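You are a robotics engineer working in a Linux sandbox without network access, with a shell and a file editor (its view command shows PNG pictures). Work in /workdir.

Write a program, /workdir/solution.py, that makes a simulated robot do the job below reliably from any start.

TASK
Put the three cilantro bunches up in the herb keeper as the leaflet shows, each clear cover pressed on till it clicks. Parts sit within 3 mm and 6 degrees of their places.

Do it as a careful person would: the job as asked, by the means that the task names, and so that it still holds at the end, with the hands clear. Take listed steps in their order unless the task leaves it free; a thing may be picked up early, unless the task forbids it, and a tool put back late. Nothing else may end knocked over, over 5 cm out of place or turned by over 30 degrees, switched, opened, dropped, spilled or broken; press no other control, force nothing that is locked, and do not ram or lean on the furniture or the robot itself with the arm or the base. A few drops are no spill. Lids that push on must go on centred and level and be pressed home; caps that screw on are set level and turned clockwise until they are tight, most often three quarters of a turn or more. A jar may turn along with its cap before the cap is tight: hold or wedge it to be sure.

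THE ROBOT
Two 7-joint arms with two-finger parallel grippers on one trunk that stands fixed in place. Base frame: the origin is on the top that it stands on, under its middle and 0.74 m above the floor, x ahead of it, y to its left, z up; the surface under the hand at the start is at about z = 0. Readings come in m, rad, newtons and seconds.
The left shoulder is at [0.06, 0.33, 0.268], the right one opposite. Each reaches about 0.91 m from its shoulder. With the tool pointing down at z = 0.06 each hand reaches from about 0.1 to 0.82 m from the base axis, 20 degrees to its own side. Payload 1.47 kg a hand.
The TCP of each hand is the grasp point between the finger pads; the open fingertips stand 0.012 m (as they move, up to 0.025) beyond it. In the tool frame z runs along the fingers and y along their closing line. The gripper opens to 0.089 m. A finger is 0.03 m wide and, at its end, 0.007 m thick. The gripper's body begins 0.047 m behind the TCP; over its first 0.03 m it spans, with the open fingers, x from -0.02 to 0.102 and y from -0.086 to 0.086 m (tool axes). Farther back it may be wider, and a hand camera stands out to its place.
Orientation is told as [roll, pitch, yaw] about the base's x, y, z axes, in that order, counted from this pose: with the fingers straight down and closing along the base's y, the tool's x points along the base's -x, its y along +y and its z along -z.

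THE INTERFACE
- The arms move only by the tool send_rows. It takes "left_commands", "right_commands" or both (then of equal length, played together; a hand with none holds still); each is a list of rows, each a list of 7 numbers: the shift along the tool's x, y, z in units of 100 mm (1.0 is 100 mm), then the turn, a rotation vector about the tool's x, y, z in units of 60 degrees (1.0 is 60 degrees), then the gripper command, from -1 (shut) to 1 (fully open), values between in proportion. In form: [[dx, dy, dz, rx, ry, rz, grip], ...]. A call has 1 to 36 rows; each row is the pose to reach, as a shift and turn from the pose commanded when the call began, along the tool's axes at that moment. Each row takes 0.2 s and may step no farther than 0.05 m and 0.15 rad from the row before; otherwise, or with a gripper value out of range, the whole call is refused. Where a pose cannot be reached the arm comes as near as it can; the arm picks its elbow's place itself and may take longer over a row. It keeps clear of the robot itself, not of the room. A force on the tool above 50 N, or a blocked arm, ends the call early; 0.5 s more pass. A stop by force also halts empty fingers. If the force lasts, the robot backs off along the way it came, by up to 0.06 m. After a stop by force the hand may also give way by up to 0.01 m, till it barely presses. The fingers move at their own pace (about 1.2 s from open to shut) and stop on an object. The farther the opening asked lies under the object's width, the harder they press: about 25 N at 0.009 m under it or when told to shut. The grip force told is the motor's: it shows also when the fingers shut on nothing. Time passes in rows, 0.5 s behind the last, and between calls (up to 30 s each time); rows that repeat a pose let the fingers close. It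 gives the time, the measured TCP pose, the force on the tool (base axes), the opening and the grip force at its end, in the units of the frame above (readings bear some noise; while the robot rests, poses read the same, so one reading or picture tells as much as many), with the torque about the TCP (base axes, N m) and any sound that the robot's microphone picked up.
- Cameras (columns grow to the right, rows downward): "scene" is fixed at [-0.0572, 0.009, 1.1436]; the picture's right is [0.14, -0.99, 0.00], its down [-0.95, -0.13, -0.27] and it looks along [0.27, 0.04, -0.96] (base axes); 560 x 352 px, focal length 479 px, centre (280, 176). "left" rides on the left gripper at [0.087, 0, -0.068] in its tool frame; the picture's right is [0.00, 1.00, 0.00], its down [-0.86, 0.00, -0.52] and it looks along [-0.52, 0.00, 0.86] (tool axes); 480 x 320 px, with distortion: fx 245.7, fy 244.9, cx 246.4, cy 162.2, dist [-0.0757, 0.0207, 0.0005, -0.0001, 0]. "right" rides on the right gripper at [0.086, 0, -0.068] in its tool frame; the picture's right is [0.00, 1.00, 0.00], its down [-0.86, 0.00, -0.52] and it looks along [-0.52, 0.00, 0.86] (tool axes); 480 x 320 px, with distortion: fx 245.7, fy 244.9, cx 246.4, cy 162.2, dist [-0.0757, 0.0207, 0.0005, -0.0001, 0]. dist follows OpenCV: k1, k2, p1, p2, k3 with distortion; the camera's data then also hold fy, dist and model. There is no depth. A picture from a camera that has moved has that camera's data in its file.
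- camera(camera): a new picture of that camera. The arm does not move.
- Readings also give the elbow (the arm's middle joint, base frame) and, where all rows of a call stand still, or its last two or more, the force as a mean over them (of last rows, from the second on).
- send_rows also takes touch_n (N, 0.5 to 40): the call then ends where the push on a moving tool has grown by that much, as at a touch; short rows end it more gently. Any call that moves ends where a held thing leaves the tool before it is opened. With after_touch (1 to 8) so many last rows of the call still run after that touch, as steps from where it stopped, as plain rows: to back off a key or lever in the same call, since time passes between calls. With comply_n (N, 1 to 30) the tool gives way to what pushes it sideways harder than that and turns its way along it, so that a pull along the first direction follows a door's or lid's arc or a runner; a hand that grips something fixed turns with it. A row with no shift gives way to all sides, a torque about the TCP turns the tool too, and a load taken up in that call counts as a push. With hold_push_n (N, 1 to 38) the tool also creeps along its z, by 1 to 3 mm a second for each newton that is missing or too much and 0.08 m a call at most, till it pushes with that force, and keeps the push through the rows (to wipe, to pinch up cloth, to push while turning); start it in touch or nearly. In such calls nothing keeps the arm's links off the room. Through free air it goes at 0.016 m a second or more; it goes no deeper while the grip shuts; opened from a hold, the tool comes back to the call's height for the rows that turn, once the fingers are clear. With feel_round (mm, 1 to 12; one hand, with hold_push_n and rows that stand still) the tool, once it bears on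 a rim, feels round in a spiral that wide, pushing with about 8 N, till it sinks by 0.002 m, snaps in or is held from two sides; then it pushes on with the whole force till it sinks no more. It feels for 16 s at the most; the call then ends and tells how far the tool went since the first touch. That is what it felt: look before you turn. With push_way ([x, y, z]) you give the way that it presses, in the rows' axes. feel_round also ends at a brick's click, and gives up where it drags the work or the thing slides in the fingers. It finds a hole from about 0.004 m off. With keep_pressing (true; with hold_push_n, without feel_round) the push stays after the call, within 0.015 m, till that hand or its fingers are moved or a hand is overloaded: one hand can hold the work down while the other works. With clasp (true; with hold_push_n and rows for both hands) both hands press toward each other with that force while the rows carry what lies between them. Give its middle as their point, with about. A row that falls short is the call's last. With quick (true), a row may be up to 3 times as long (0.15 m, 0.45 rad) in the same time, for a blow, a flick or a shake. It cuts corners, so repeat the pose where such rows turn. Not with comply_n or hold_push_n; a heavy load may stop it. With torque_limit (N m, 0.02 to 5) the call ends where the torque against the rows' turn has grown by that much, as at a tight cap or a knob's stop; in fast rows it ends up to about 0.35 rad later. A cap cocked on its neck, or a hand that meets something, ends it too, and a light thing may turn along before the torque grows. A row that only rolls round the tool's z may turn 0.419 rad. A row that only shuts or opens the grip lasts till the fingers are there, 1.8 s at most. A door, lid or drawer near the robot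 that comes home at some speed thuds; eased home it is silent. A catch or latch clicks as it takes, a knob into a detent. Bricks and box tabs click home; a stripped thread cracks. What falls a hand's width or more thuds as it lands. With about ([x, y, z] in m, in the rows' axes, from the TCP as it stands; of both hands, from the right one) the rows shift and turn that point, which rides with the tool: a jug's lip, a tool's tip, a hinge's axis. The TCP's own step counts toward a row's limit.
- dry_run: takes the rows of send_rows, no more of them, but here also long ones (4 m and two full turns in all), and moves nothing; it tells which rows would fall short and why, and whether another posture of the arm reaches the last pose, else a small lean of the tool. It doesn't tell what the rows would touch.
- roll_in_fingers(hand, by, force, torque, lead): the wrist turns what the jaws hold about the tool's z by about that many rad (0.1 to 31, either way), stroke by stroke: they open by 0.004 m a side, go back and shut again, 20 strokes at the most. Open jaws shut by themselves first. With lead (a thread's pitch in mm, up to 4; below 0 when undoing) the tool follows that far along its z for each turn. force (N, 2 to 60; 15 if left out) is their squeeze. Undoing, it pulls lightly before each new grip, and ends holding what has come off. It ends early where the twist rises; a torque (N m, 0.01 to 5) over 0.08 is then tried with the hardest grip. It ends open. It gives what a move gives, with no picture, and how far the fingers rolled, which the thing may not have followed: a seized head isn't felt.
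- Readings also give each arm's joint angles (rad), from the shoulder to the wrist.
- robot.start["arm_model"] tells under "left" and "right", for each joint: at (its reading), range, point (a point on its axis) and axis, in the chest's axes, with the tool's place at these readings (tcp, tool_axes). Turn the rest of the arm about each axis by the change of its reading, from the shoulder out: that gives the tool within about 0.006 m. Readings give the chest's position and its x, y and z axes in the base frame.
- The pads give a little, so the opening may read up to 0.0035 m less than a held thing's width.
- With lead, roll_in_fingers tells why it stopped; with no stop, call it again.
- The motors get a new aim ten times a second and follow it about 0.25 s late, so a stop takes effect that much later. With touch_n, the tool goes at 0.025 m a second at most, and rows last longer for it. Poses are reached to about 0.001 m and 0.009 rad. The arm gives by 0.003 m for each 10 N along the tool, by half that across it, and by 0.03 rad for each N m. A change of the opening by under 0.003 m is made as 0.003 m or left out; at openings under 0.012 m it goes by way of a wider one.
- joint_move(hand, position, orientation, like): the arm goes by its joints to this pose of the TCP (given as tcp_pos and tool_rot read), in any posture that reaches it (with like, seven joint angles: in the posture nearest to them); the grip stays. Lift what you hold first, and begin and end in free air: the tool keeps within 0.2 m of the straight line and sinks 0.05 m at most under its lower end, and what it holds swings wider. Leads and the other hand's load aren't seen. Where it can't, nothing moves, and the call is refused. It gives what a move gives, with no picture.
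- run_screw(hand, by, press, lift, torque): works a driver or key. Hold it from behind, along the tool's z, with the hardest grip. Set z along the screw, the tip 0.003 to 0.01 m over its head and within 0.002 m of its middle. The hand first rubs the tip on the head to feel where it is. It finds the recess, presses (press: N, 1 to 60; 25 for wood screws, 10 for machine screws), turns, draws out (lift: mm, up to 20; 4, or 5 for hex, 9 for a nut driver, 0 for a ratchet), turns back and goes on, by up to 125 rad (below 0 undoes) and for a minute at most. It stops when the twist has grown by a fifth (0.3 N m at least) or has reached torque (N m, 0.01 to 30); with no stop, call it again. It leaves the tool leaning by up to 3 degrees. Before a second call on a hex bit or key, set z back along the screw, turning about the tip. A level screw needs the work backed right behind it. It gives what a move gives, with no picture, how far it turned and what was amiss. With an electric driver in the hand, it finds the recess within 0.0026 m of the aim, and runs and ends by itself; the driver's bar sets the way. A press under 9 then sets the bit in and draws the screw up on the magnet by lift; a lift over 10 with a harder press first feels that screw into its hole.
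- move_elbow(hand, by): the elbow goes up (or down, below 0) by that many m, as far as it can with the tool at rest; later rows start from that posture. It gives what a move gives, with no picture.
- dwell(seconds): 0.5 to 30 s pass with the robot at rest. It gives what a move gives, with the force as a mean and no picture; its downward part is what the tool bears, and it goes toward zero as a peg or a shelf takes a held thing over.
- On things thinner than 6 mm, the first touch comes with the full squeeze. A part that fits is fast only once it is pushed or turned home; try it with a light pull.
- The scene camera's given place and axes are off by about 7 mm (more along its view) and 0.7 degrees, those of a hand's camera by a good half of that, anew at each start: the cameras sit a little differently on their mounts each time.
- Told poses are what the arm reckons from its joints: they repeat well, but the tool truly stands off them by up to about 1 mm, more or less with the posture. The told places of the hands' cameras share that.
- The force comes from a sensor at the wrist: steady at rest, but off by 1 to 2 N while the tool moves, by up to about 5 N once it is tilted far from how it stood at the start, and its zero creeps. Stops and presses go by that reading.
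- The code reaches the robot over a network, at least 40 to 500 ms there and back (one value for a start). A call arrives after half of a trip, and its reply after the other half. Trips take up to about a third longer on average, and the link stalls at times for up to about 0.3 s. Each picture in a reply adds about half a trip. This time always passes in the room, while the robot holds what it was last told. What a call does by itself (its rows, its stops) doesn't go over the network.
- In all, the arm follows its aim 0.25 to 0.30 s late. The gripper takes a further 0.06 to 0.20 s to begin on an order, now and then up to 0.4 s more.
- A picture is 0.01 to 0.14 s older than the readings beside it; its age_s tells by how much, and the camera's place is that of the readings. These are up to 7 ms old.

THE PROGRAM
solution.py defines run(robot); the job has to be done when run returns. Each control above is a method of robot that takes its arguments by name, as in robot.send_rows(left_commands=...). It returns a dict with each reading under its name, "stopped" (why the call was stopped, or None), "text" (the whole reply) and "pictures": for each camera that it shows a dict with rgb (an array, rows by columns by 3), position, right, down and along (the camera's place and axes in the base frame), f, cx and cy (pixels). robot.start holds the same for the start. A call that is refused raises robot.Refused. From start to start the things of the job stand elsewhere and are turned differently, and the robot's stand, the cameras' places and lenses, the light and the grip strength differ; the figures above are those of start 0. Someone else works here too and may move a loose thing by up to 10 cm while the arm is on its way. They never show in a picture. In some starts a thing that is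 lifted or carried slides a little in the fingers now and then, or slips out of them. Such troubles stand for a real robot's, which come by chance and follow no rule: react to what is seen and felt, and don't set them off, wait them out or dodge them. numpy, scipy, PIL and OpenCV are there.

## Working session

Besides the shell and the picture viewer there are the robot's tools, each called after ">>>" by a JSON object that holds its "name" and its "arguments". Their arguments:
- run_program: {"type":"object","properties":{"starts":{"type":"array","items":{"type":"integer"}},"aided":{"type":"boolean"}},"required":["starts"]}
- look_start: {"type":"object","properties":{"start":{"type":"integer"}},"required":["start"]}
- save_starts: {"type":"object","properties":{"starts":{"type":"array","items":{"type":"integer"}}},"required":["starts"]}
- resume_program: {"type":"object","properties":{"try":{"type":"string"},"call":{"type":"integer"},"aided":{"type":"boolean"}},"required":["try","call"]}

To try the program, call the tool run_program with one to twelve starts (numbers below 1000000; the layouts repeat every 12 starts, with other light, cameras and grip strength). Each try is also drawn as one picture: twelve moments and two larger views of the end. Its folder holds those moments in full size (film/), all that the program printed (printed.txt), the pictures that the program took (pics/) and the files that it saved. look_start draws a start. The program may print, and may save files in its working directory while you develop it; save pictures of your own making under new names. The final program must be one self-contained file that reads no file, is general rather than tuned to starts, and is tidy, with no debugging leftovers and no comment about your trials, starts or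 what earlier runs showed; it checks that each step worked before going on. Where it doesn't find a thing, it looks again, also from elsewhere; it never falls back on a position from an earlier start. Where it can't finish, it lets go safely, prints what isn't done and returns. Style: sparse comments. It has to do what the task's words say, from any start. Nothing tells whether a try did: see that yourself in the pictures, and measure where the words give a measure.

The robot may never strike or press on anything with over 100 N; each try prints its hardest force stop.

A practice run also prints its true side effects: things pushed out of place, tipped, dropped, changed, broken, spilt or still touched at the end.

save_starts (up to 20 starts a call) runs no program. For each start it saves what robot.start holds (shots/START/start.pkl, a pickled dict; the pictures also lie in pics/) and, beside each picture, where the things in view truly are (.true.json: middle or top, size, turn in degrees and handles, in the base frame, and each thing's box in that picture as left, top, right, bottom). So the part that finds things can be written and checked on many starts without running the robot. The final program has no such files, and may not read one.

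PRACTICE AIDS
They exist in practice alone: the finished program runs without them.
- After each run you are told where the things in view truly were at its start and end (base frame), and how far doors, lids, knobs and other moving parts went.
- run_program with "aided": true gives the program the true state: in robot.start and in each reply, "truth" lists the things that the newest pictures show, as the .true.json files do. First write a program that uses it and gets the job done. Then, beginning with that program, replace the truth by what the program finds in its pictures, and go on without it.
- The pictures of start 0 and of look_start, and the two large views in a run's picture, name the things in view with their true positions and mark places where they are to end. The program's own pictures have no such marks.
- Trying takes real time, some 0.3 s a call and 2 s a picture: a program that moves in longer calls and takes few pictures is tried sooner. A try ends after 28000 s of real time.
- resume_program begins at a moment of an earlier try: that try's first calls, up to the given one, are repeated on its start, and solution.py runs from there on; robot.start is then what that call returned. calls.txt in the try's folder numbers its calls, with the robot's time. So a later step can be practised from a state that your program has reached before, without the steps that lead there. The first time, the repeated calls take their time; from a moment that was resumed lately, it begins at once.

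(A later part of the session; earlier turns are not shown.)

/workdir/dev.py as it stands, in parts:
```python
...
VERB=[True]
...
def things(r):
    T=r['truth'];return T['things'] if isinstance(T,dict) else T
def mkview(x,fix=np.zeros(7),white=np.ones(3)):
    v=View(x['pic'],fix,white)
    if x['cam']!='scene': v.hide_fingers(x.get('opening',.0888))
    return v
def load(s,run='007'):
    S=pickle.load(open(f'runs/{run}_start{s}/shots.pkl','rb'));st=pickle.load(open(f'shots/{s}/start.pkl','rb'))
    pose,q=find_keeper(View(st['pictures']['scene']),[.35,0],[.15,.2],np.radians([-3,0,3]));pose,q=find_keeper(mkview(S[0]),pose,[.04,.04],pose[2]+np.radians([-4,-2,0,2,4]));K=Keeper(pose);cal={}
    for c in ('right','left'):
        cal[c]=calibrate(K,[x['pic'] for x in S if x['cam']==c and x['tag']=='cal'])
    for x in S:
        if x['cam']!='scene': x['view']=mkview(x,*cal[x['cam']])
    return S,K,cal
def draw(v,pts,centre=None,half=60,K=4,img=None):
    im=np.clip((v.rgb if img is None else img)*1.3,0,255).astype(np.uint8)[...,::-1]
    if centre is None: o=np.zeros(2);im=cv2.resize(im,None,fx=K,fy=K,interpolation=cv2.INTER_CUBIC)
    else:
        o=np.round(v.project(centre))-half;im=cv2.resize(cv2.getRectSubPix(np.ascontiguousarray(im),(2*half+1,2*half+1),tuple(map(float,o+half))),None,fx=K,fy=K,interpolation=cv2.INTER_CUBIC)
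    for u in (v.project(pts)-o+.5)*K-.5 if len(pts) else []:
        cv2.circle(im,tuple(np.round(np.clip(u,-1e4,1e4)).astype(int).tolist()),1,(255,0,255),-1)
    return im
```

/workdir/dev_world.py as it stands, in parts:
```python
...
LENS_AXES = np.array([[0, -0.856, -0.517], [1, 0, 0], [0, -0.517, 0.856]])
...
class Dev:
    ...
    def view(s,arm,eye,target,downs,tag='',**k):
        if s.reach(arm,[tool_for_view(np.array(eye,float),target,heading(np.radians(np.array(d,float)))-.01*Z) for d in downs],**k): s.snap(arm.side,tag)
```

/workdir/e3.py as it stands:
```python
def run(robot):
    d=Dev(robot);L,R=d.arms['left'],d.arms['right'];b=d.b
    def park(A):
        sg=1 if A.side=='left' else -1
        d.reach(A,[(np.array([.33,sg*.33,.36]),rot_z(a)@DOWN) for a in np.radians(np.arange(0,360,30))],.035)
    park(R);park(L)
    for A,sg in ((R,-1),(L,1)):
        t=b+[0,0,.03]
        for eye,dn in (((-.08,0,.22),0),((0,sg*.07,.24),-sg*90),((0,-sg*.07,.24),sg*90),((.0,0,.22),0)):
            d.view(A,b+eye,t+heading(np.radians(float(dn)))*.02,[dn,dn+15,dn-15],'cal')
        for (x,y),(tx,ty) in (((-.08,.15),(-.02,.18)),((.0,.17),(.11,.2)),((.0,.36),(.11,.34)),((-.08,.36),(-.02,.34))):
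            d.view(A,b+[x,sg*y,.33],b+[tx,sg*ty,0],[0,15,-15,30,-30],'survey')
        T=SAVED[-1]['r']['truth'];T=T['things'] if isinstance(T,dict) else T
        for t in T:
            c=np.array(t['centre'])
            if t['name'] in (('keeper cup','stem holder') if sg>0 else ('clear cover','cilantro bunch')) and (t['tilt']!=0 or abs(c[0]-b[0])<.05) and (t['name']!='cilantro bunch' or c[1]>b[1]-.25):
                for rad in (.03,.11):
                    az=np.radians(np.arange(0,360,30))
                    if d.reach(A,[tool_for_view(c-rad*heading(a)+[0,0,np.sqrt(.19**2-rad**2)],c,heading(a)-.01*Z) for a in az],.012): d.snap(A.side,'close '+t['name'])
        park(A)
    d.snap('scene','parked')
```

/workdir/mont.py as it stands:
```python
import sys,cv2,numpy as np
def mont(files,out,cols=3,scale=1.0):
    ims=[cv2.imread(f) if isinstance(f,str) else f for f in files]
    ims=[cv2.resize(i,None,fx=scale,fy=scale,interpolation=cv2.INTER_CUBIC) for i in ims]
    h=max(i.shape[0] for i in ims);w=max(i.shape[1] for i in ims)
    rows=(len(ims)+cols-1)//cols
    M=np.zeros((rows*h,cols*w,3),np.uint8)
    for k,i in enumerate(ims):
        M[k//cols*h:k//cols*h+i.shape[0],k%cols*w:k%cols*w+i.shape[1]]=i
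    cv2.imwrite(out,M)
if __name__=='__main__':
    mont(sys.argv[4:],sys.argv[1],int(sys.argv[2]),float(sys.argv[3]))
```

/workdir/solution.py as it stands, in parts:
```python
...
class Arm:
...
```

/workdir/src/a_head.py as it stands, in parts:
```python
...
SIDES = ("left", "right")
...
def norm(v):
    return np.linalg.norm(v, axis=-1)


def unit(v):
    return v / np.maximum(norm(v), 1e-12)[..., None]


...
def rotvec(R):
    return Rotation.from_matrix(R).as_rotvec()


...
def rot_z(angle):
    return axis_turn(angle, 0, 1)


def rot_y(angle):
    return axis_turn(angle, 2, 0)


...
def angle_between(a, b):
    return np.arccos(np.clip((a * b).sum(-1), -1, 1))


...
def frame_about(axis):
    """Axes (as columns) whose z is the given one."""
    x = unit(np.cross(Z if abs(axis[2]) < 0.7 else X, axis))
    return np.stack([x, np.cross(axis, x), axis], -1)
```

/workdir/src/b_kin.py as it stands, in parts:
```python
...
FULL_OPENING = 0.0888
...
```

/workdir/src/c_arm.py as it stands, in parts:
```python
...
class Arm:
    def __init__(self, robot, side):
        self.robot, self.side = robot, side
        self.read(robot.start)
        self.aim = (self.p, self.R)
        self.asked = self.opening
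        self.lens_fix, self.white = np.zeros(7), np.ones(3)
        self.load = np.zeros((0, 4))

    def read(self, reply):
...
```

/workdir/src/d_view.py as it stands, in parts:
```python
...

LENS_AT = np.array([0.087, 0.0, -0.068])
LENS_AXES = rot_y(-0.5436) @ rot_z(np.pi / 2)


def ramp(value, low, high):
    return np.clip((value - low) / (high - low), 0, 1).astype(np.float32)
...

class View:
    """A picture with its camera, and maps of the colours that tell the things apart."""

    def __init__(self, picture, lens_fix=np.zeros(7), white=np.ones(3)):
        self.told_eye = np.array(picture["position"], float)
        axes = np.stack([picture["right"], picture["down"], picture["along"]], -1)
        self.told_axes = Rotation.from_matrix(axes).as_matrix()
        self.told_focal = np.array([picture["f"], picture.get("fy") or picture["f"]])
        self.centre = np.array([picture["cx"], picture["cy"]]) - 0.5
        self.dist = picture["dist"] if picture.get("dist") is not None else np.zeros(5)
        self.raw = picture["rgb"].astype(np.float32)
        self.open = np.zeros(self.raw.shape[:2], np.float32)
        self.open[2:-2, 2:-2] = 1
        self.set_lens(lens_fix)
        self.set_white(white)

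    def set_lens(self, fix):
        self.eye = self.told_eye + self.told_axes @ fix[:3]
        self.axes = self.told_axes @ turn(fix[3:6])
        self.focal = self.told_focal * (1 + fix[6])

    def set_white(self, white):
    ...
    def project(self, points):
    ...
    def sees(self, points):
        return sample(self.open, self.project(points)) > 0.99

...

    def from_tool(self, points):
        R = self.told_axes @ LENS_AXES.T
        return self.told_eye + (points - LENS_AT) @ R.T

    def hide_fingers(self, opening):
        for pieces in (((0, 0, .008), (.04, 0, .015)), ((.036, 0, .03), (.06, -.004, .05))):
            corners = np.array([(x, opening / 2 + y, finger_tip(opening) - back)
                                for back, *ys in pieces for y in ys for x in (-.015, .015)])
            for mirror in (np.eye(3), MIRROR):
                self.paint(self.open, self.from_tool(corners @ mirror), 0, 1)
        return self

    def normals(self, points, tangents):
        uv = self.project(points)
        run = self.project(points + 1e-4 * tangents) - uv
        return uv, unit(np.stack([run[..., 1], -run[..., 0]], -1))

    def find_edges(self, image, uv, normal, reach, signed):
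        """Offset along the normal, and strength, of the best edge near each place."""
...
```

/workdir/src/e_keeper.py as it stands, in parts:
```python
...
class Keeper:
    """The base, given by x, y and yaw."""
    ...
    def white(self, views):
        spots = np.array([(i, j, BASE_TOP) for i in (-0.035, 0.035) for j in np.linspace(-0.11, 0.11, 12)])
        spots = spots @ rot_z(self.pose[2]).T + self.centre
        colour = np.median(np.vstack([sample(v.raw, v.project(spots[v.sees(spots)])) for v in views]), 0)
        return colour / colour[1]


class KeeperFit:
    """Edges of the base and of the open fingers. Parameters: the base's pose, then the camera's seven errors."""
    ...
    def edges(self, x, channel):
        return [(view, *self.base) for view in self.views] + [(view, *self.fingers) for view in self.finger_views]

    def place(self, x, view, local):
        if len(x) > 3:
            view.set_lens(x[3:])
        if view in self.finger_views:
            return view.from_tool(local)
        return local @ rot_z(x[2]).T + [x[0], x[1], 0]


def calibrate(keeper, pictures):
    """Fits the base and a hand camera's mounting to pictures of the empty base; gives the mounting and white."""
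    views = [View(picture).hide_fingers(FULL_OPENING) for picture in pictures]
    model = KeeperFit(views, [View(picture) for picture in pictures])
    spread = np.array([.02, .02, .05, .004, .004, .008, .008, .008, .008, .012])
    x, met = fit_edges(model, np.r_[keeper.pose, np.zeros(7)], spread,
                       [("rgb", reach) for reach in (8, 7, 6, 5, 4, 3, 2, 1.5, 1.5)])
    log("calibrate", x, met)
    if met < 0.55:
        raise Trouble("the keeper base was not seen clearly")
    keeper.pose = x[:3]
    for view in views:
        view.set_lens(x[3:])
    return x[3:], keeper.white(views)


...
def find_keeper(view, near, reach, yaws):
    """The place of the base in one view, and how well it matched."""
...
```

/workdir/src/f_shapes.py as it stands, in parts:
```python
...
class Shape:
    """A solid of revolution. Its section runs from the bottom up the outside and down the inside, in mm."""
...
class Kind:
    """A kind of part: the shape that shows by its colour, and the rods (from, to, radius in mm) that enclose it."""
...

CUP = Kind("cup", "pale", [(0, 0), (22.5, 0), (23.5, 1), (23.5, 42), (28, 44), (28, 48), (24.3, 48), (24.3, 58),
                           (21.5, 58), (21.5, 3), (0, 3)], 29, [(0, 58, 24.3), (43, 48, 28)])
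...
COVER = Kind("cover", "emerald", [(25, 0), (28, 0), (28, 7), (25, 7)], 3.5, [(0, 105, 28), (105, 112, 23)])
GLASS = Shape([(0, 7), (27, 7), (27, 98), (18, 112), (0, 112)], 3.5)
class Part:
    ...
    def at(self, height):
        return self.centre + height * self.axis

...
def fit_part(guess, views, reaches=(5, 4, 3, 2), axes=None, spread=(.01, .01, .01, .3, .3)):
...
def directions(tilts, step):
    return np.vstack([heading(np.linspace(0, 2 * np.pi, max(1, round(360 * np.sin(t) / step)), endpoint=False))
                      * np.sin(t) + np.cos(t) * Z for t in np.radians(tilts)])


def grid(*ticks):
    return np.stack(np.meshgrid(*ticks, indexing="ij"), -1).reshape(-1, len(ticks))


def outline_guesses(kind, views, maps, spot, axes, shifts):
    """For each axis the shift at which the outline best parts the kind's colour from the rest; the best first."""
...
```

```bash
cd /workdir && cat > t.py <<'EOF'
exec(open('dev.py').read())
VERB[0]=False
for s in (0,3,5):
  st=pickle.load(open(f'shots/{s}/start.pkl','rb'))
  for c in SIDES:
    A=Arm(type('R',(),{'start':st}),c);v=View(st['pictures'][c]);print((v.told_eye-A.p)@A.R,rotvec(LENS_AXES.T@A.R.T@v.told_axes),A.opening)
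poses=pickle.load(open('poses.pkl','rb'));D={s:load(s)[0] for s in (0,2,7,8)}
def refine(kind,sec,mid,free,items):
    sec=np.array(sec,float)
    for it in range(4):
        kind.shape=Shape(sec,mid);A=[];b=[];W=[];ms=[]
        for P,V in items:
            Q=fit_part(P,V,(2,));P.centre,P.axis=Q.centre,Q.axis;ms.append(Q.met);R=frame_about(P.axis);J=[];o=[];w=[]
            for v in V:
                p,t=kind.shape.edges((v.eye-P.centre)@R,False,.002);r=np.hypot(p[:,0],p[:,1]);rh=np.c_[r,p[:,2]]
                S_=kind.shape.section;share=np.zeros((len(p),len(sec)))
                for k,q in enumerate(rh):
                    d=kind.shape.ahead-S_;u=np.clip(((q-S_)*d).sum(1)/(d*d).sum(1),0,1);i=norm(S_+u[:,None]*d-q).argmin();share[k,i]+=1-u[i];share[k,(i+1)%len(sec)]+=u[i]
                w0=p@R.T+P.centre;uv,n=v.normals(w0,t@R.T);off,st=v.find_edges(v.rgb,uv,n,2,False)
                dd=lambda d:((v.project(w0+1e-4*d)-uv)*n).sum(1)*10
                dr=dd((p*[1,1,0]/r[:,None])@R.T);dh=dd(P.axis)
                cols=[sum((dr if ax==0 else dh)*share[:,i] for i in ids) for ax,ids in free]
                cols+=[dd(e) for e in np.eye(3)]+[dd(np.cross(R[:,k],w0-P.centre))*20 for k in (0,1)]
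                J.append(np.stack(cols,1));o.append(off);w.append(np.minimum(st/5,1)**2/(1+(off/.5)**2))
            J,o,w=map(np.concatenate,(J,o,w));H=J.T*w@J;g=J.T@(w*o);n=len(free)
            K=H[:n,n:]@np.linalg.inv(H[n:,n:]);A.append(H[:n,:n]-K@H[n:,:n]);b.append(g[:n]-K@g[n:])
        d=np.linalg.solve(sum(A)+3*np.eye(len(free)),sum(b))*1.5
        for (ax,ids),x in zip(free,d): sec[list(ids),ax]+=x
        print(np.mean(ms).round(3),sec.round(1).tolist())
def items(kind):
    out=[]
    for s,n,c,a in poses:
        if n==kind.name:
            V=sorted([x['view'] for x in D[s] if x['cam']=='left' and x['view'].sees(c)],key=lambda v:norm(v.eye-c))[:5];out.append((Part(kind,c,a),V))
    return out
ims=[]
for kind,sec,mid,free in ((CUP,[(0, 0), (22.5, 0), (23.5, 1), (23.5, 42), (28, 44), (28, 48), (24.3, 48), (24.3, 58),(21.5, 58), (21.5, 3), (0, 3)],29,[(0,[1]),(0,[2]),(0,[3]),(0,[4,5]),(0,[6,7]),(0,[8]),(0,[9]),(1,[0,1]),(1,[2]),(1,[3]),(1,[4]),(1,[5,6]),(1,[9,10])]),
   (HOLDER,[(7.5, 0), (20, 0), (20, 24), (23.5, 24), (23.5, 36), (16.5, 36), (7.5, 14)],18,[(0,[0,6]),(0,[1]),(0,[2]),(0,[3,4]),(0,[5]),(1,[0,1]),(1,[2,3]),(1,[6])])):
    it=items(kind);refine(kind,sec,mid,free,it)
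    for P,V in [i for i in it if i[0].axis[2]<.99][:6]:
        R=frame_about(P.axis);v=V[0];ims.append(draw(v,kind.shape.edges((v.eye-P.centre)@R,False)[0]@R.T+P.centre,P.centre,50,4))
mont(ims,'v/a.png',4)
EOF
python3 t.py
```

```text
[ 0.086  -0.0003 -0.0685] [-0.0001  0.0012 -0.0008] 0.0888
[ 0.0869  0.0005 -0.0673] [0.001  0.0007 0.0004] 0.0888
[ 0.087   0.0001 -0.0687] [-0.0008 -0.0001  0.0022] 0.0888
[ 0.0865 -0.0007 -0.0674] [-0.0007  0.      0.003 ] 0.0888
[ 0.0868  0.0002 -0.0685] [-0.0002 -0.0012 -0.0015] 0.0887
[ 0.0844 -0.0007 -0.0633] [-0.0008 -0.0007 -0.0039] 0.0887
0.66 [[0.0, 0.1], [22.8, 0.1], [23.9, 1.0], [24.0, 41.5], [28.1, 43.3], [28.1, 48.0], [24.1, 48.0], [24.1, 58.0], [21.6, 58.0], [20.8, 3.8], [0.0, 3.8]]
0.702 [[0.0, 0.0], [22.7, 0.0], [24.0, 0.9], [24.2, 40.3], [28.1, 43.0], [28.1, 48.0], [24.1, 48.0], [24.1, 58.0], [21.6, 58.0], [20.5, 4.2], [0.0, 4.2]]
0.714 [[0.0, -0.0], [22.6, -0.0], [24.0, 0.9], [24.3, 39.8], [28.1, 42.9], [28.1, 48.0], [24.1, 48.0], [24.1, 58.0], [21.7, 58.0], [20.5, 4.4], [0.0, 4.4]]
0.716 [[0.0, -0.1], [22.6, -0.1], [24.0, 1.0], [24.3, 39.8], [28.1, 42.9], [28.1, 47.9], [24.0, 47.9], [24.0, 58.0], [21.7, 58.0], [20.5, 4.4], [0.0, 4.4]]
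0.681 [[7.3, 0.3], [19.8, 0.3], [20.1, 24.7], [23.4, 24.7], [23.4, 36.0], [16.3, 36.0], [7.3, 14.8]]
0.708 [[7.2, 0.4], [19.7, 0.4], [20.2, 25.4], [23.4, 25.4], [23.4, 36.0], [16.3, 36.0], [7.2, 15.4]]
0.718 [[7.1, 0.3], [19.7, 0.3], [20.3, 25.8], [23.4, 25.8], [23.4, 36.0], [16.3, 36.0], [7.1, 16.0]]
0.724 [[7.1, 0.3], [19.7, 0.3], [20.4, 26.0], [23.4, 26.0], [23.4, 36.0], [16.3, 36.0], [7.1, 16.4]]
```

View /workdir/v/a.png

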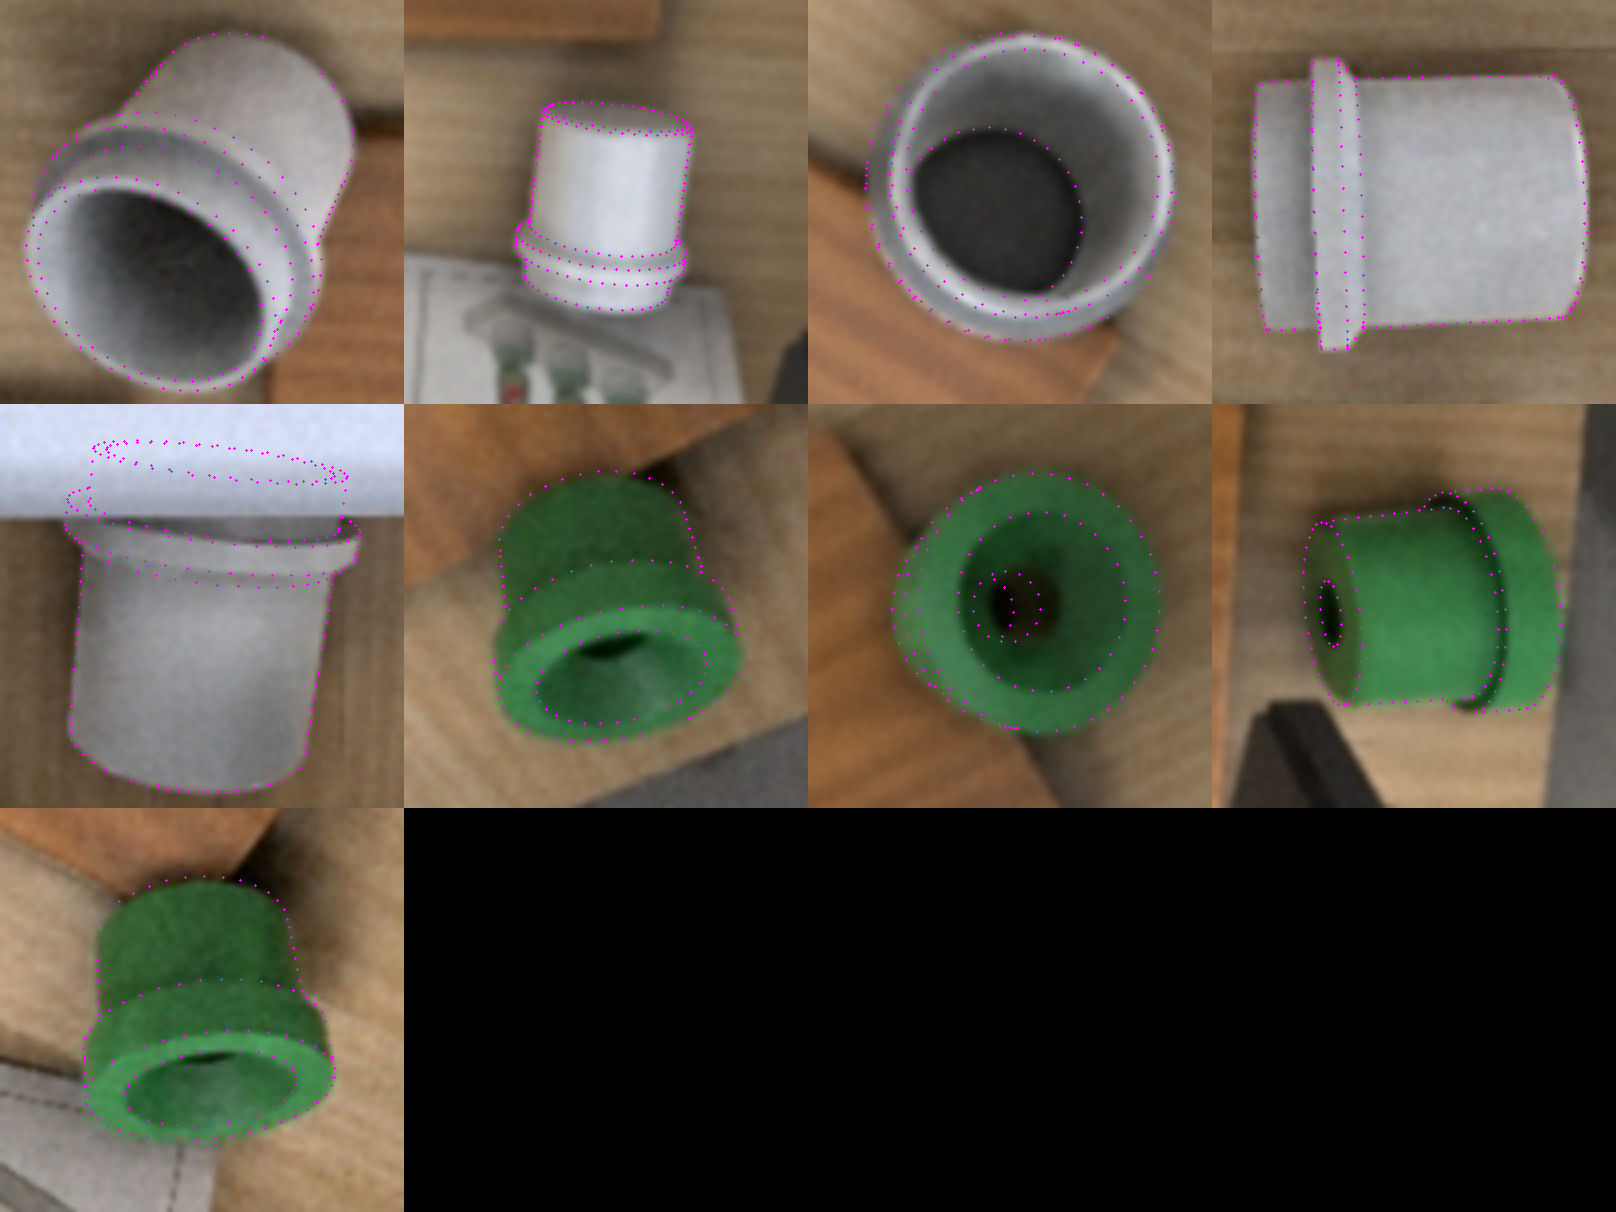

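```bash
cd /workdir && python3 - <<'EOF'
s=open('src/d_view.py').read()
s=s.replace('''LENS_AT = np.array([0.087, 0.0, -0.068])
LENS_AXES = rot_y(-0.5436) @ rot_z(np.pi / 2)


''','')
s=s.replace('''class View:
    """A picture with its camera, and maps of the colours that tell the things apart."""

    def __init__(self, picture, lens_fix=np.zeros(7), white=np.ones(3)):
        self.told_eye = np.array(picture["position"], float)
        axes = np.stack([picture["right"], picture["down"], picture["along"]], -1)
        self.told_axes = Rotation.from_matrix(axes).as_matrix()
''','''def camera_pose(picture):
    axes = np.stack([picture["right"], picture["down"], picture["along"]], -1)
    return np.array(picture["position"], float), Rotation.from_matrix(axes).as_matrix()


class Lens:
    """A camera's told place on the tool at p, R, with its errors (place, turn, focal length) and its white."""

    def __init__(self, picture, p=np.zeros(3), R=np.eye(3)):
        eye, axes = camera_pose(picture)
        self.at, self.axes = (eye - p) @ R, R.T @ axes
        self.fix, self.white = np.zeros(7), np.ones(3)

    def tool_pose(self, eye, target, down):
        along = unit(target - eye)
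        right = unit(np.cross(down, along))
        R = np.stack([right, np.cross(along, right), along], -1) @ self.axes.T
        return eye - R @ self.at, R


class View:
    """A picture with its camera, and maps of the colours that tell the things apart."""

    def __init__(self, picture, lens):
        self.told_eye, self.told_axes = camera_pose(picture)
        self.R = self.told_axes @ lens.axes.T
        self.p = self.told_eye - self.R @ lens.at
''')
s=s.replace("self.set_lens(lens_fix)\n        self.set_white(white)","self.set_lens(lens.fix)\n        self.set_white(lens.white)")
s=s.replace('''    def from_tool(self, points):
        R = self.told_axes @ LENS_AXES.T
        return self.told_eye + (points - LENS_AT) @ R.T

''','')
s=s.replace("self.from_tool(corners @ mirror)","self.p + corners @ mirror @ self.R.T")
open('src/d_view.py','w').write(s)
s=open('src/e_keeper.py').read()
s=s.replace("return view.from_tool(local)","return view.p + local @ view.R.T")
s=s.replace('''def calibrate(keeper, pictures):
    """Fits the base and a hand camera's mounting to pictures of the empty base; gives the mounting and white."""
    views = [View(picture).hide_fingers(FULL_OPENING) for picture in pictures]
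    model = KeeperFit(views, [View(picture) for picture in pictures])''','''def calibrate(keeper, lens, pictures):
    """Fits the base's pose and a hand camera's errors to pictures of the empty base."""
    views = [View(picture, lens).hide_fingers(FULL_OPENING) for picture in pictures]
    model = KeeperFit(views, [View(picture, lens) for picture in pictures])''')
s=s.replace("    return x[3:], keeper.white(views)","    lens.fix, lens.white = x[3:], keeper.white(views)")
open('src/e_keeper.py','w').write(s)
s=open('src/c_arm.py').read().replace("        self.lens_fix, self.white = np.zeros(7), np.ones(3)\n","        self.lens = Lens(robot.start[\"pictures\"][side], self.p, self.R)\n")
open('src/c_arm.py','w').write(s)
s=open('dev.py').read()
a=s.index('def mkview');b=s.index('def draw')
s=s[:a]+'''def load(s,run='007'):
    S=pickle.load(open(f'runs/{run}_start{s}/shots.pkl','rb'));st=pickle.load(open(f'shots/{s}/start.pkl','rb'))
    L={c:Arm(type('R',(),{'start':st}),c).lens for c in SIDES};sc=st['pictures']['scene'];L['scene']=Lens(sc)
    pose,q=find_keeper(View(sc,L['scene']),[.35,0],[.15,.2],np.radians([-3,0,3]));pose,q=find_keeper(View(S[0]['pic'],L['right']),pose,[.04,.04],pose[2]+np.radians([-4,-2,0,2,4]));K=Keeper(pose)
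    for c in ('right','left'): calibrate(K,L[c],[x['pic'] for x in S if x['cam']==c and x['tag']=='cal'])
    for x in S:
        x['view']=View(x['pic'],L[x['cam']])
        if x['cam']!='scene': x['view'].hide_fingers(.0888)
    return S,K,L
'''+s[b:]
open('dev.py','w').write(s)
s=open('src/f_shapes.py').read()
a=s.index('CUP = Kind');b=s.index('BUNCH = ')
s=s[:a]+'''CUP = Kind("cup", "pale", [(0, 0), (23, 0), (24, 1), (24, 41), (28, 43), (28, 48), (24, 48), (24, 58), (21.6, 58),
                           (20.6, 4), (0, 4)], 29, [(0, 58, 24), (42, 48, 28)])
HOLDER = Kind("stem holder", "emerald", [(7.2, 0), (19.7, 0), (20.3, 26), (23.4, 26), (23.4, 36), (16.3, 36), (7.2, 23)],
              18, [(0, 26, 20.3), (26, 36, 23.4)])
'''+s[b:]
open('src/f_shapes.py','w').write(s)
t=open('t.py').read()
open('prof.py','w').write(t[t.index('def refine'):t.index('def items')])
EOF
cat > t.py <<'EOF'
exec(open('dev.py').read());exec(open('prof.py').read())
D={s:load(s)[0] for s in (0,1,2,5,7,8)}
VERB[0]=False
poses=pickle.load(open('poses.pkl','rb'))
it=[(Part(HOLDER,c,a),sorted([x['view'] for x in D[s] if x['cam']=='left' and x['view'].sees(c)],key=lambda v:norm(v.eye-c))[:5]) for s,n,c,a in poses if n==HOLDER.name]
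refine(HOLDER,[(7.2, 0), (19.7, 0), (20.3, 26), (23.4, 26), (23.4, 36), (16.3, 36), (7.2, 23)],18,[(0,[0,6]),(0,[1]),(0,[2]),(0,[3,4]),(0,[5]),(1,[0,1]),(1,[2,3]),(1,[6])],it)
it=[];out=[];ims=[]
for s in D:
    S=D[s]
    T=[t for t in things([x for x in S if x['cam']=='right'][-1]['r']) if t['name']=='clear cover']
    for t in T:
        c=np.array(t['centre'])
        V=sorted([x['view'] for x in S if x['cam']=='right' and x['view'].sees(c)],key=lambda v:norm(v.eye-c))[:5]
        if len(V)<2: continue
        M=[cv2.GaussianBlur(v.emerald,(0,0),1) for v in V]
        G=[]
        for a in directions([t['tilt']],8): G+=outline_guesses(COVER,V,M,c-.0525*a,[a],grid(*[np.arange(-2,3)*.002]*3))
        g=max(G,key=lambda p:p.met);P=fit_part(g,V,(3,2))
        print(s,len(V),'g',round(g.met,2),'err',np.round((P.at(.0525)-c)*1000,1),'tilt',round(np.degrees(angle_between(P.axis,Z)),1),t['tilt'],'met',round(P.met,2))
        it.append((P,V));out.append((s,c,P.centre,P.axis))
pickle.dump(out,open('cposes.pkl','wb'))
refine(COVER,[(25, 0), (28, 0), (28, 7), (25, 7)],3.5,[(0,[0]),(0,[3]),(0,[1,2]),(1,[2,3])],it)
for P,V in it[:12]:
    R=frame_about(P.axis);v=V[0];ims.append(draw(v,np.vstack([sh.edges((v.eye-P.centre)@R,False,.008)[0] for sh in (COVER.shape,GLASS)])@R.T+P.centre,P.at(.05),95,2.2))
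mont(ims,'v/a.png',4)
EOF
python3 t.py
```

```text
calibrate [0.3, 0.0274, 0.0051, -0.0028, 0.0016, 0.0015, 0.0058, 0.0027, -0.0005, 0.0078] 0.9061
calibrate [0.3009, 0.026, 0.0047, 0.0005, -0.0052, -0.0091, -0.0036, -0.0032, -0.0019, 0.0177] 0.9404
calibrate [0.35, -0.0736, 0.001, 0.0023, -0.0007, -0.0008, -0.0014, -0.002, -0.0015, 0.0071] 0.9513
calibrate [0.3496, -0.0742, -0.0017, 0.005, -0.0015, -0.0044, -0.0034, 0.0005, -0.0022, 0.0086] 0.9593
calibrate [0.3, -0.0225, 0.0039, -0.0049, 0.0005, -0.0063, -0.0009, 0.006, -0.0017, 0.0136] 0.9329
calibrate [0.3, -0.0247, -0.0018, -0.0018, -0.0018, -0.0054, 0.0018, -0.0002, 0.0085, 0.0141] 0.9242
calibrate [0.2998, -0.0749, -0.0041, 0.0025, 0.0026, -0.0165, 0.002, -0.0039, 0.0046, 0.0054] 0.9073
calibrate [0.2988, -0.0744, -0.0044, -0.0006, -0.0053, -0.0002, 0.0081, 0.0008, 0.0019, 0.0063] 0.9116
calibrate [0.349, -0.074, 0.0008, 0.0021, 0.0028, -0.0065, 0.006, 0.0015, -0.0001, 0.0073] 0.9135
calibrate [0.3486, -0.0741, -0.0015, 0.0009, 0.0054, -0.0069, -0.0047, 0.0075, 0.007, 0.0029] 0.8875
calibrate [0.3509, -0.0735, 0.0004, 0.0009, 0.0014, -0.0056, -0.0143, -0.0007, 0.0018, 0.009] 0.8165
calibrate [0.3504, -0.0734, -0.0008, 0.0029, -0.0027, -0.0044, 0.003, -0.0093, 0.0046, 0.0047] 0.8754
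0.742 [[7.1, 0.2], [19.7, 0.2], [20.4, 26.1], [23.5, 26.1], [23.5, 36.0], [16.3, 36.0], [7.1, 24.9]]
0.77 [[7.1, 0.3], [19.6, 0.3], [20.4, 26.1], [23.5, 26.1], [23.5, 36.0], [16.3, 36.0], [7.1, 25.9]]
0.783 [[7.2, 0.3], [19.6, 0.3], [20.4, 26.2], [23.5, 26.2], [23.5, 36.0], [16.3, 36.0], [7.2, 26.0]]
0.783 [[7.2, 0.3], [19.6, 0.3], [20.4, 26.2], [23.5, 26.2], [23.5, 36.0], [16.3, 36.0], [7.2, 26.0]]
0 5 g 0.25 err [-1.1  1.5 -0. ] tilt 88.9 90 met 0.56
0 5 g 0.37 err [-0.3  1.3 -0.1] tilt 89.8 90 met 0.67
0 5 g 0.28 err [ 0.   1.2 -1.3] tilt 89.2 90 met 0.58
1 5 g 0.35 err [-0.3  0.2  0.4] tilt 90.0 90 met 0.58
1 5 g 0.34 err [-0.   0.4  0.1] tilt 90.0 90 met 0.56
1 3 g 0.28 err [1.1 0.9 0.8] tilt 88.5 89 met 0.61
2 5 g 0.45 err [-0.   1.5  0.6] tilt 89.5 90 met 0.71
2 5 g 0.32 err [0.4 1.6 0.4] tilt 88.8 90 met 0.65
2 5 g 0.35 err [ 1.3  1.4 -1. ] tilt 90.1 90 met 0.62
5 5 g 0.29 err [ 0.1 -1.7  0.4] tilt 83.0 84 met 0.55
5 5 g 0.34 err [-0.  -1.3  0.7] tilt 89.4 90 met 0.57
5 5 g 0.37 err [-0.7 -1.9  1.6] tilt 99.0 99 met 0.67
7 5 g 0.27 err [-0.7  0.2 -0.7] tilt 90.0 90 met 0.6
7 5 g 0.02 err [-2.8  2.   0.8] tilt 3.4 0 met 0.45
7 2 g 0.0 err [-7.8  1.2 -1.7] tilt 6.4 0 met 0.48
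8 5 g 0.3 err [ 1.9  0.7 -0.9] tilt 89.3 90 met 0.6
8 5 g 0.32 err [ 1.9 -0.2  0.9] tilt 89.4 90 met 0.64
8 3 g 0.0 err [-0.3  2.7  1. ] tilt 2.6 0 met 0.45
0.596 [[25.7, 0.0], [28.0, 0.0], [28.0, 6.9], [25.6, 6.9]]
0.624 [[26.2, 0.0], [28.0, 0.0], [28.0, 6.8], [26.5, 6.8]]
0.668 [[26.7, 0.0], [28.0, 0.0], [28.0, 6.8], [27.3, 6.8]]
0.723 [[27.1, 0.0], [28.0, 0.0], [28.0, 6.9], [27.7, 6.9]]
```

View /workdir/v/a.png

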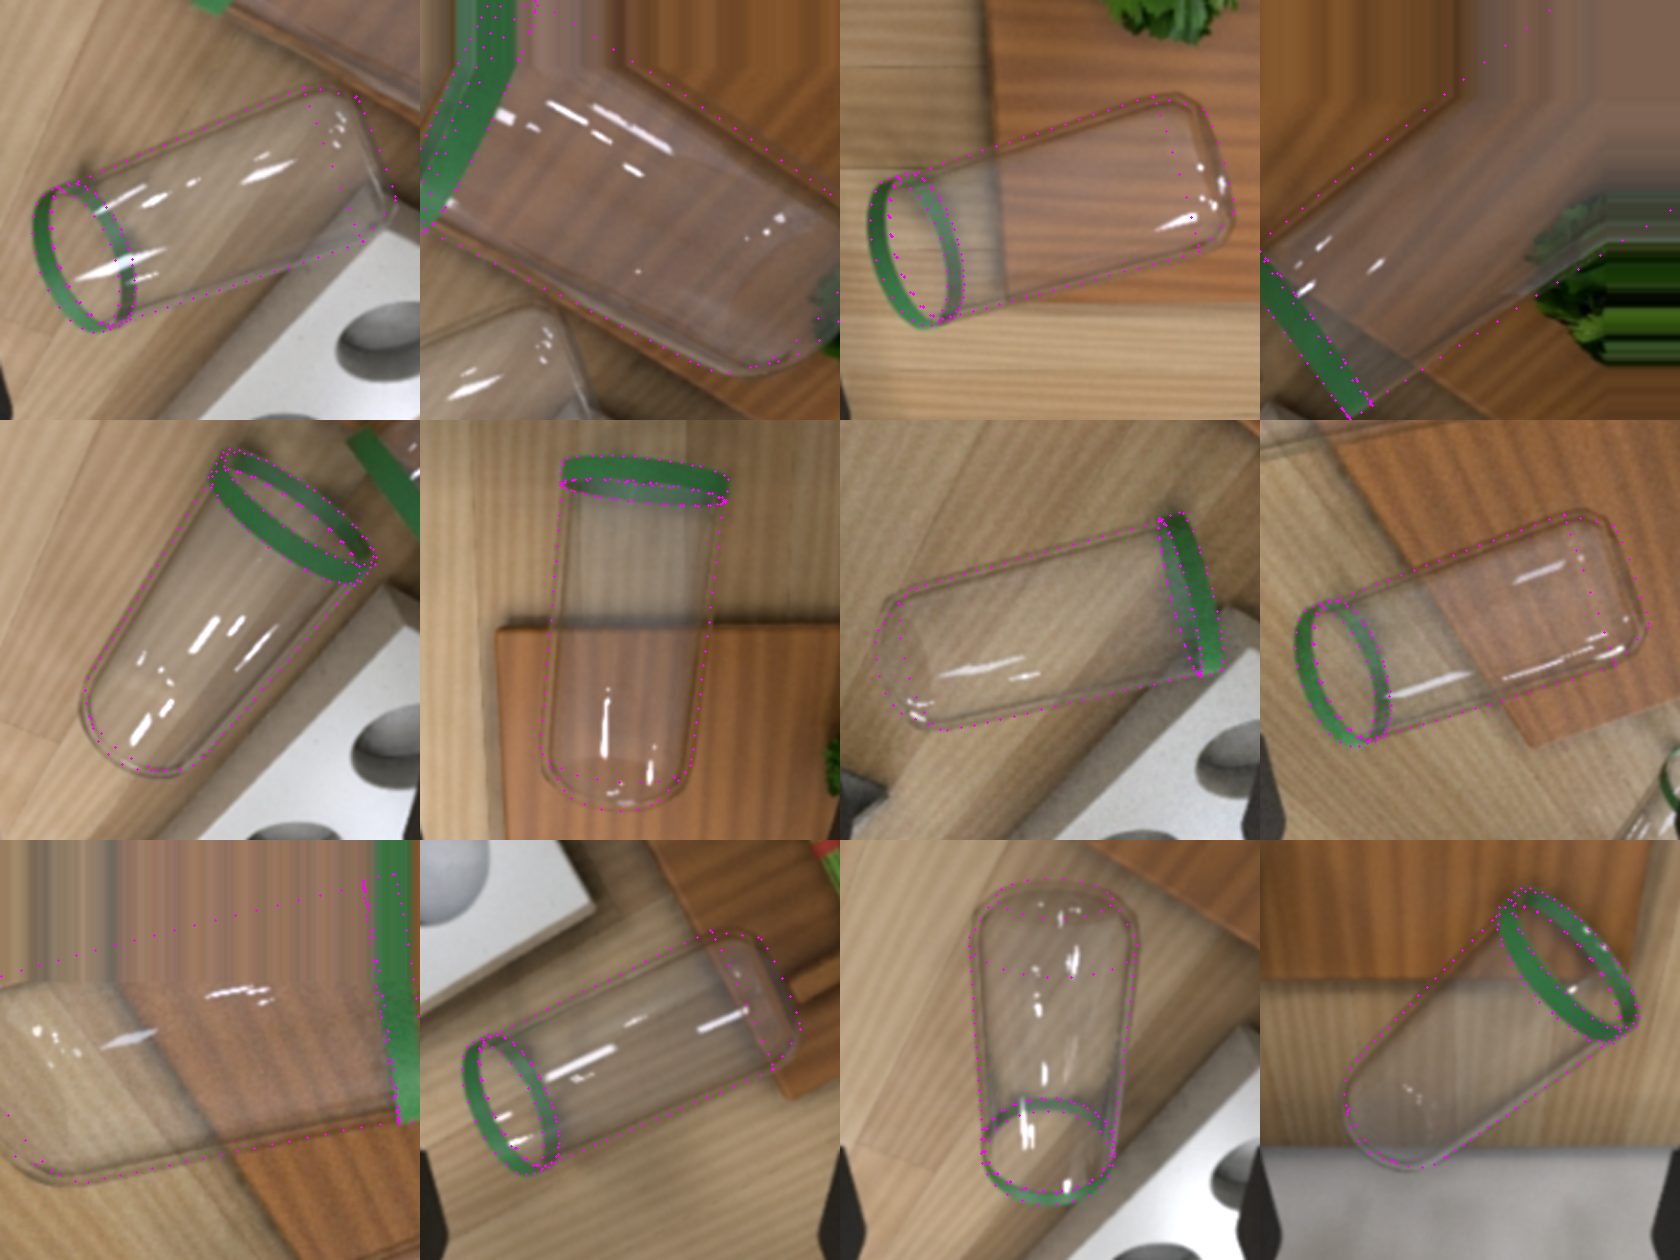

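```bash
cd /workdir && cat > t.py <<'EOF'
exec(open('dev.py').read())
VERB[0]=False
ims=[]
for s,k in ((7,1),(8,2),(5,0)):
    S=load(s)[0];v=[x['view'] for x in S if x['cam']=='right' and x['tag']=='survey'][k]
    g=lambda m:cv2.cvtColor(np.uint8(np.clip(m,0,1)*255),cv2.COLOR_GRAY2BGR)
    ims+=[draw(v,[],K=1),np.uint8(np.dstack([v.emerald,v.green,v.red])*255),g(v.greenness+.7),g((v.blueness+1.3)/1.4)]
mont(ims,'v/b.png',4)
EOF
python3 t.py
```

```text
(no output)
```

View /workdir/v/b.png

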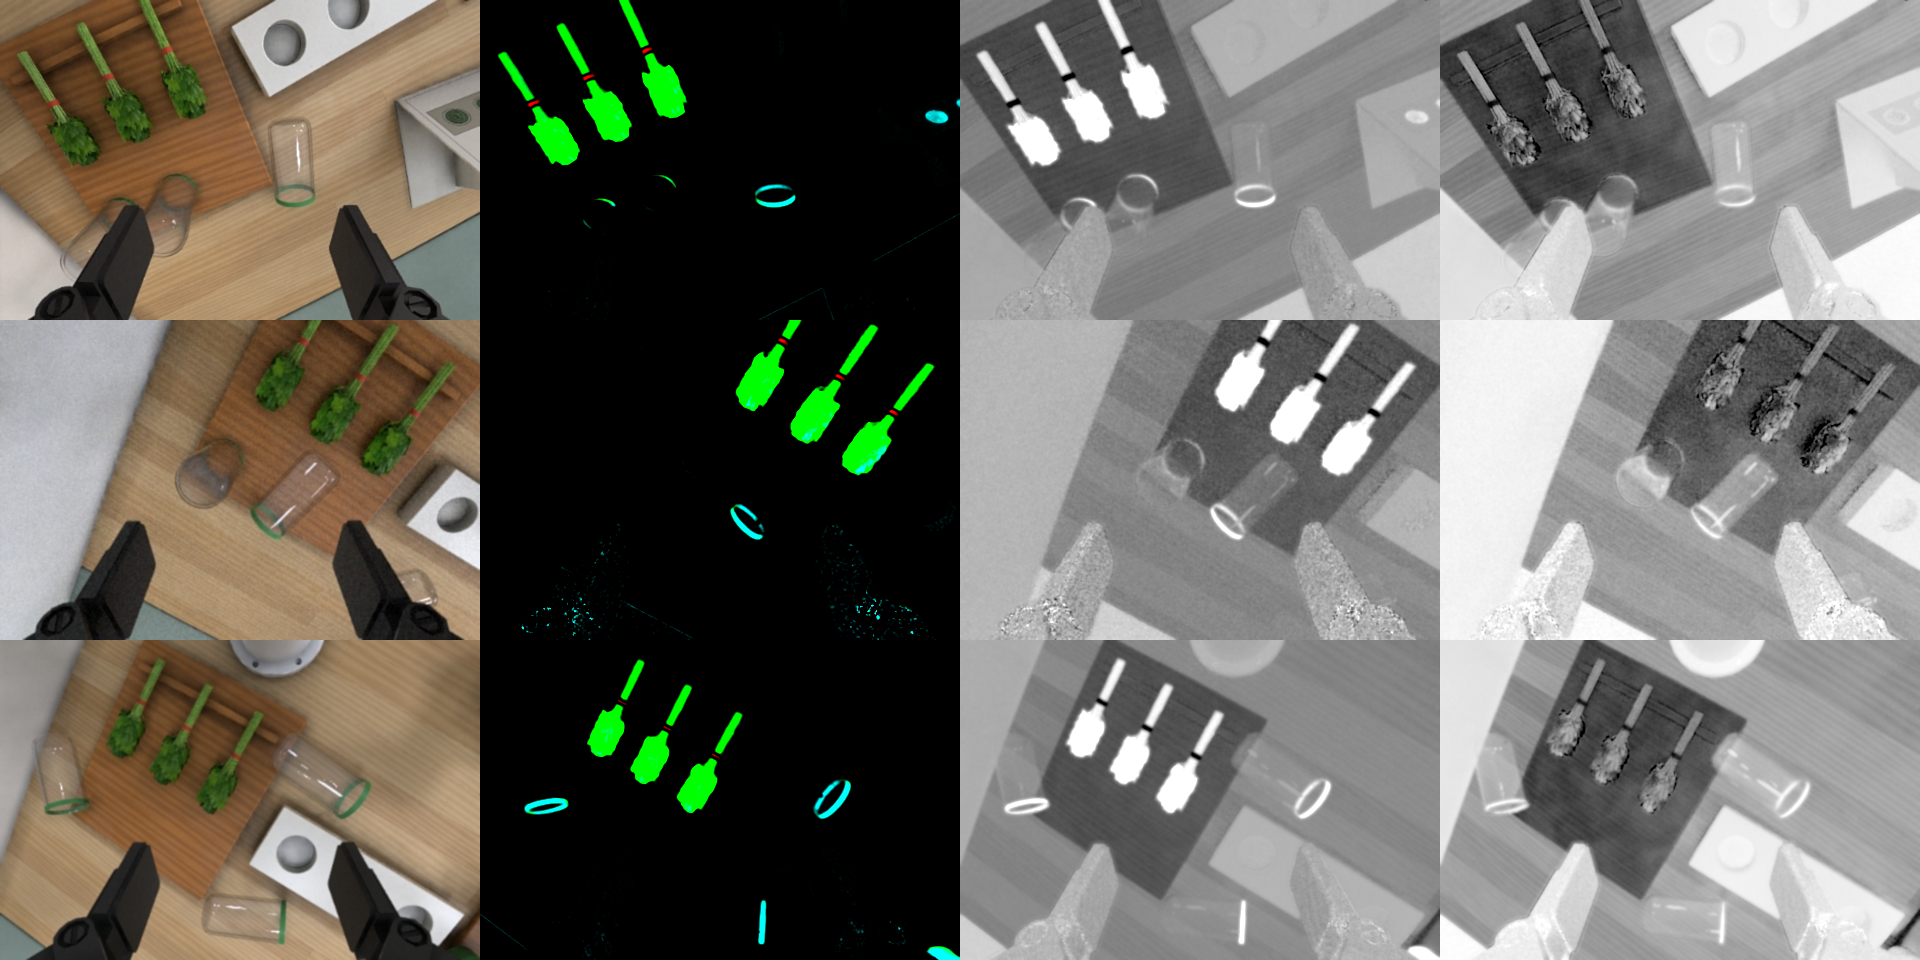

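```bash
cd /workdir && cat > t.py <<'EOF'
exec(open('dev.py').read())
VERB[0]=False
ims=[]
for s in (8,2):
    S=load(s)[0]
    ims+=[draw(x['view'],[],K=1) for x in S if x['cam']=='left' and x['tag']=='survey']
    ims+=[draw(x['view'],[],K=1) for x in S if x['cam']=='left' and x['tag']=='cal'][:3]+[draw(S[-1]['view'],[],K=.86)]
mont(ims,'v/b.png',4)
for s in (0,1,2,5,7,8):
    S=pickle.load(open(f'runs/007_start{s}/shots.pkl','rb'));last=None
    for i,x in enumerate(S):
        T={(t['name'],tuple(t['centre'])) for t in things(x['r'])}
        if last is not None:
            for n,c in T-last:
                d=[norm(np.subtract(c,c2)) for n2,c2 in last-T if n2==n]
                if d and min(d)>.002: print(s,i,x['tag'],n,c,round(min(d),3))
        last=T
EOF
python3 t.py
```

```text
8 14 cal clear cover (0.441, -0.303, 0.038) 0.05
8 14 cal clear cover (0.811, -0.194, 0.028) 0.411
```

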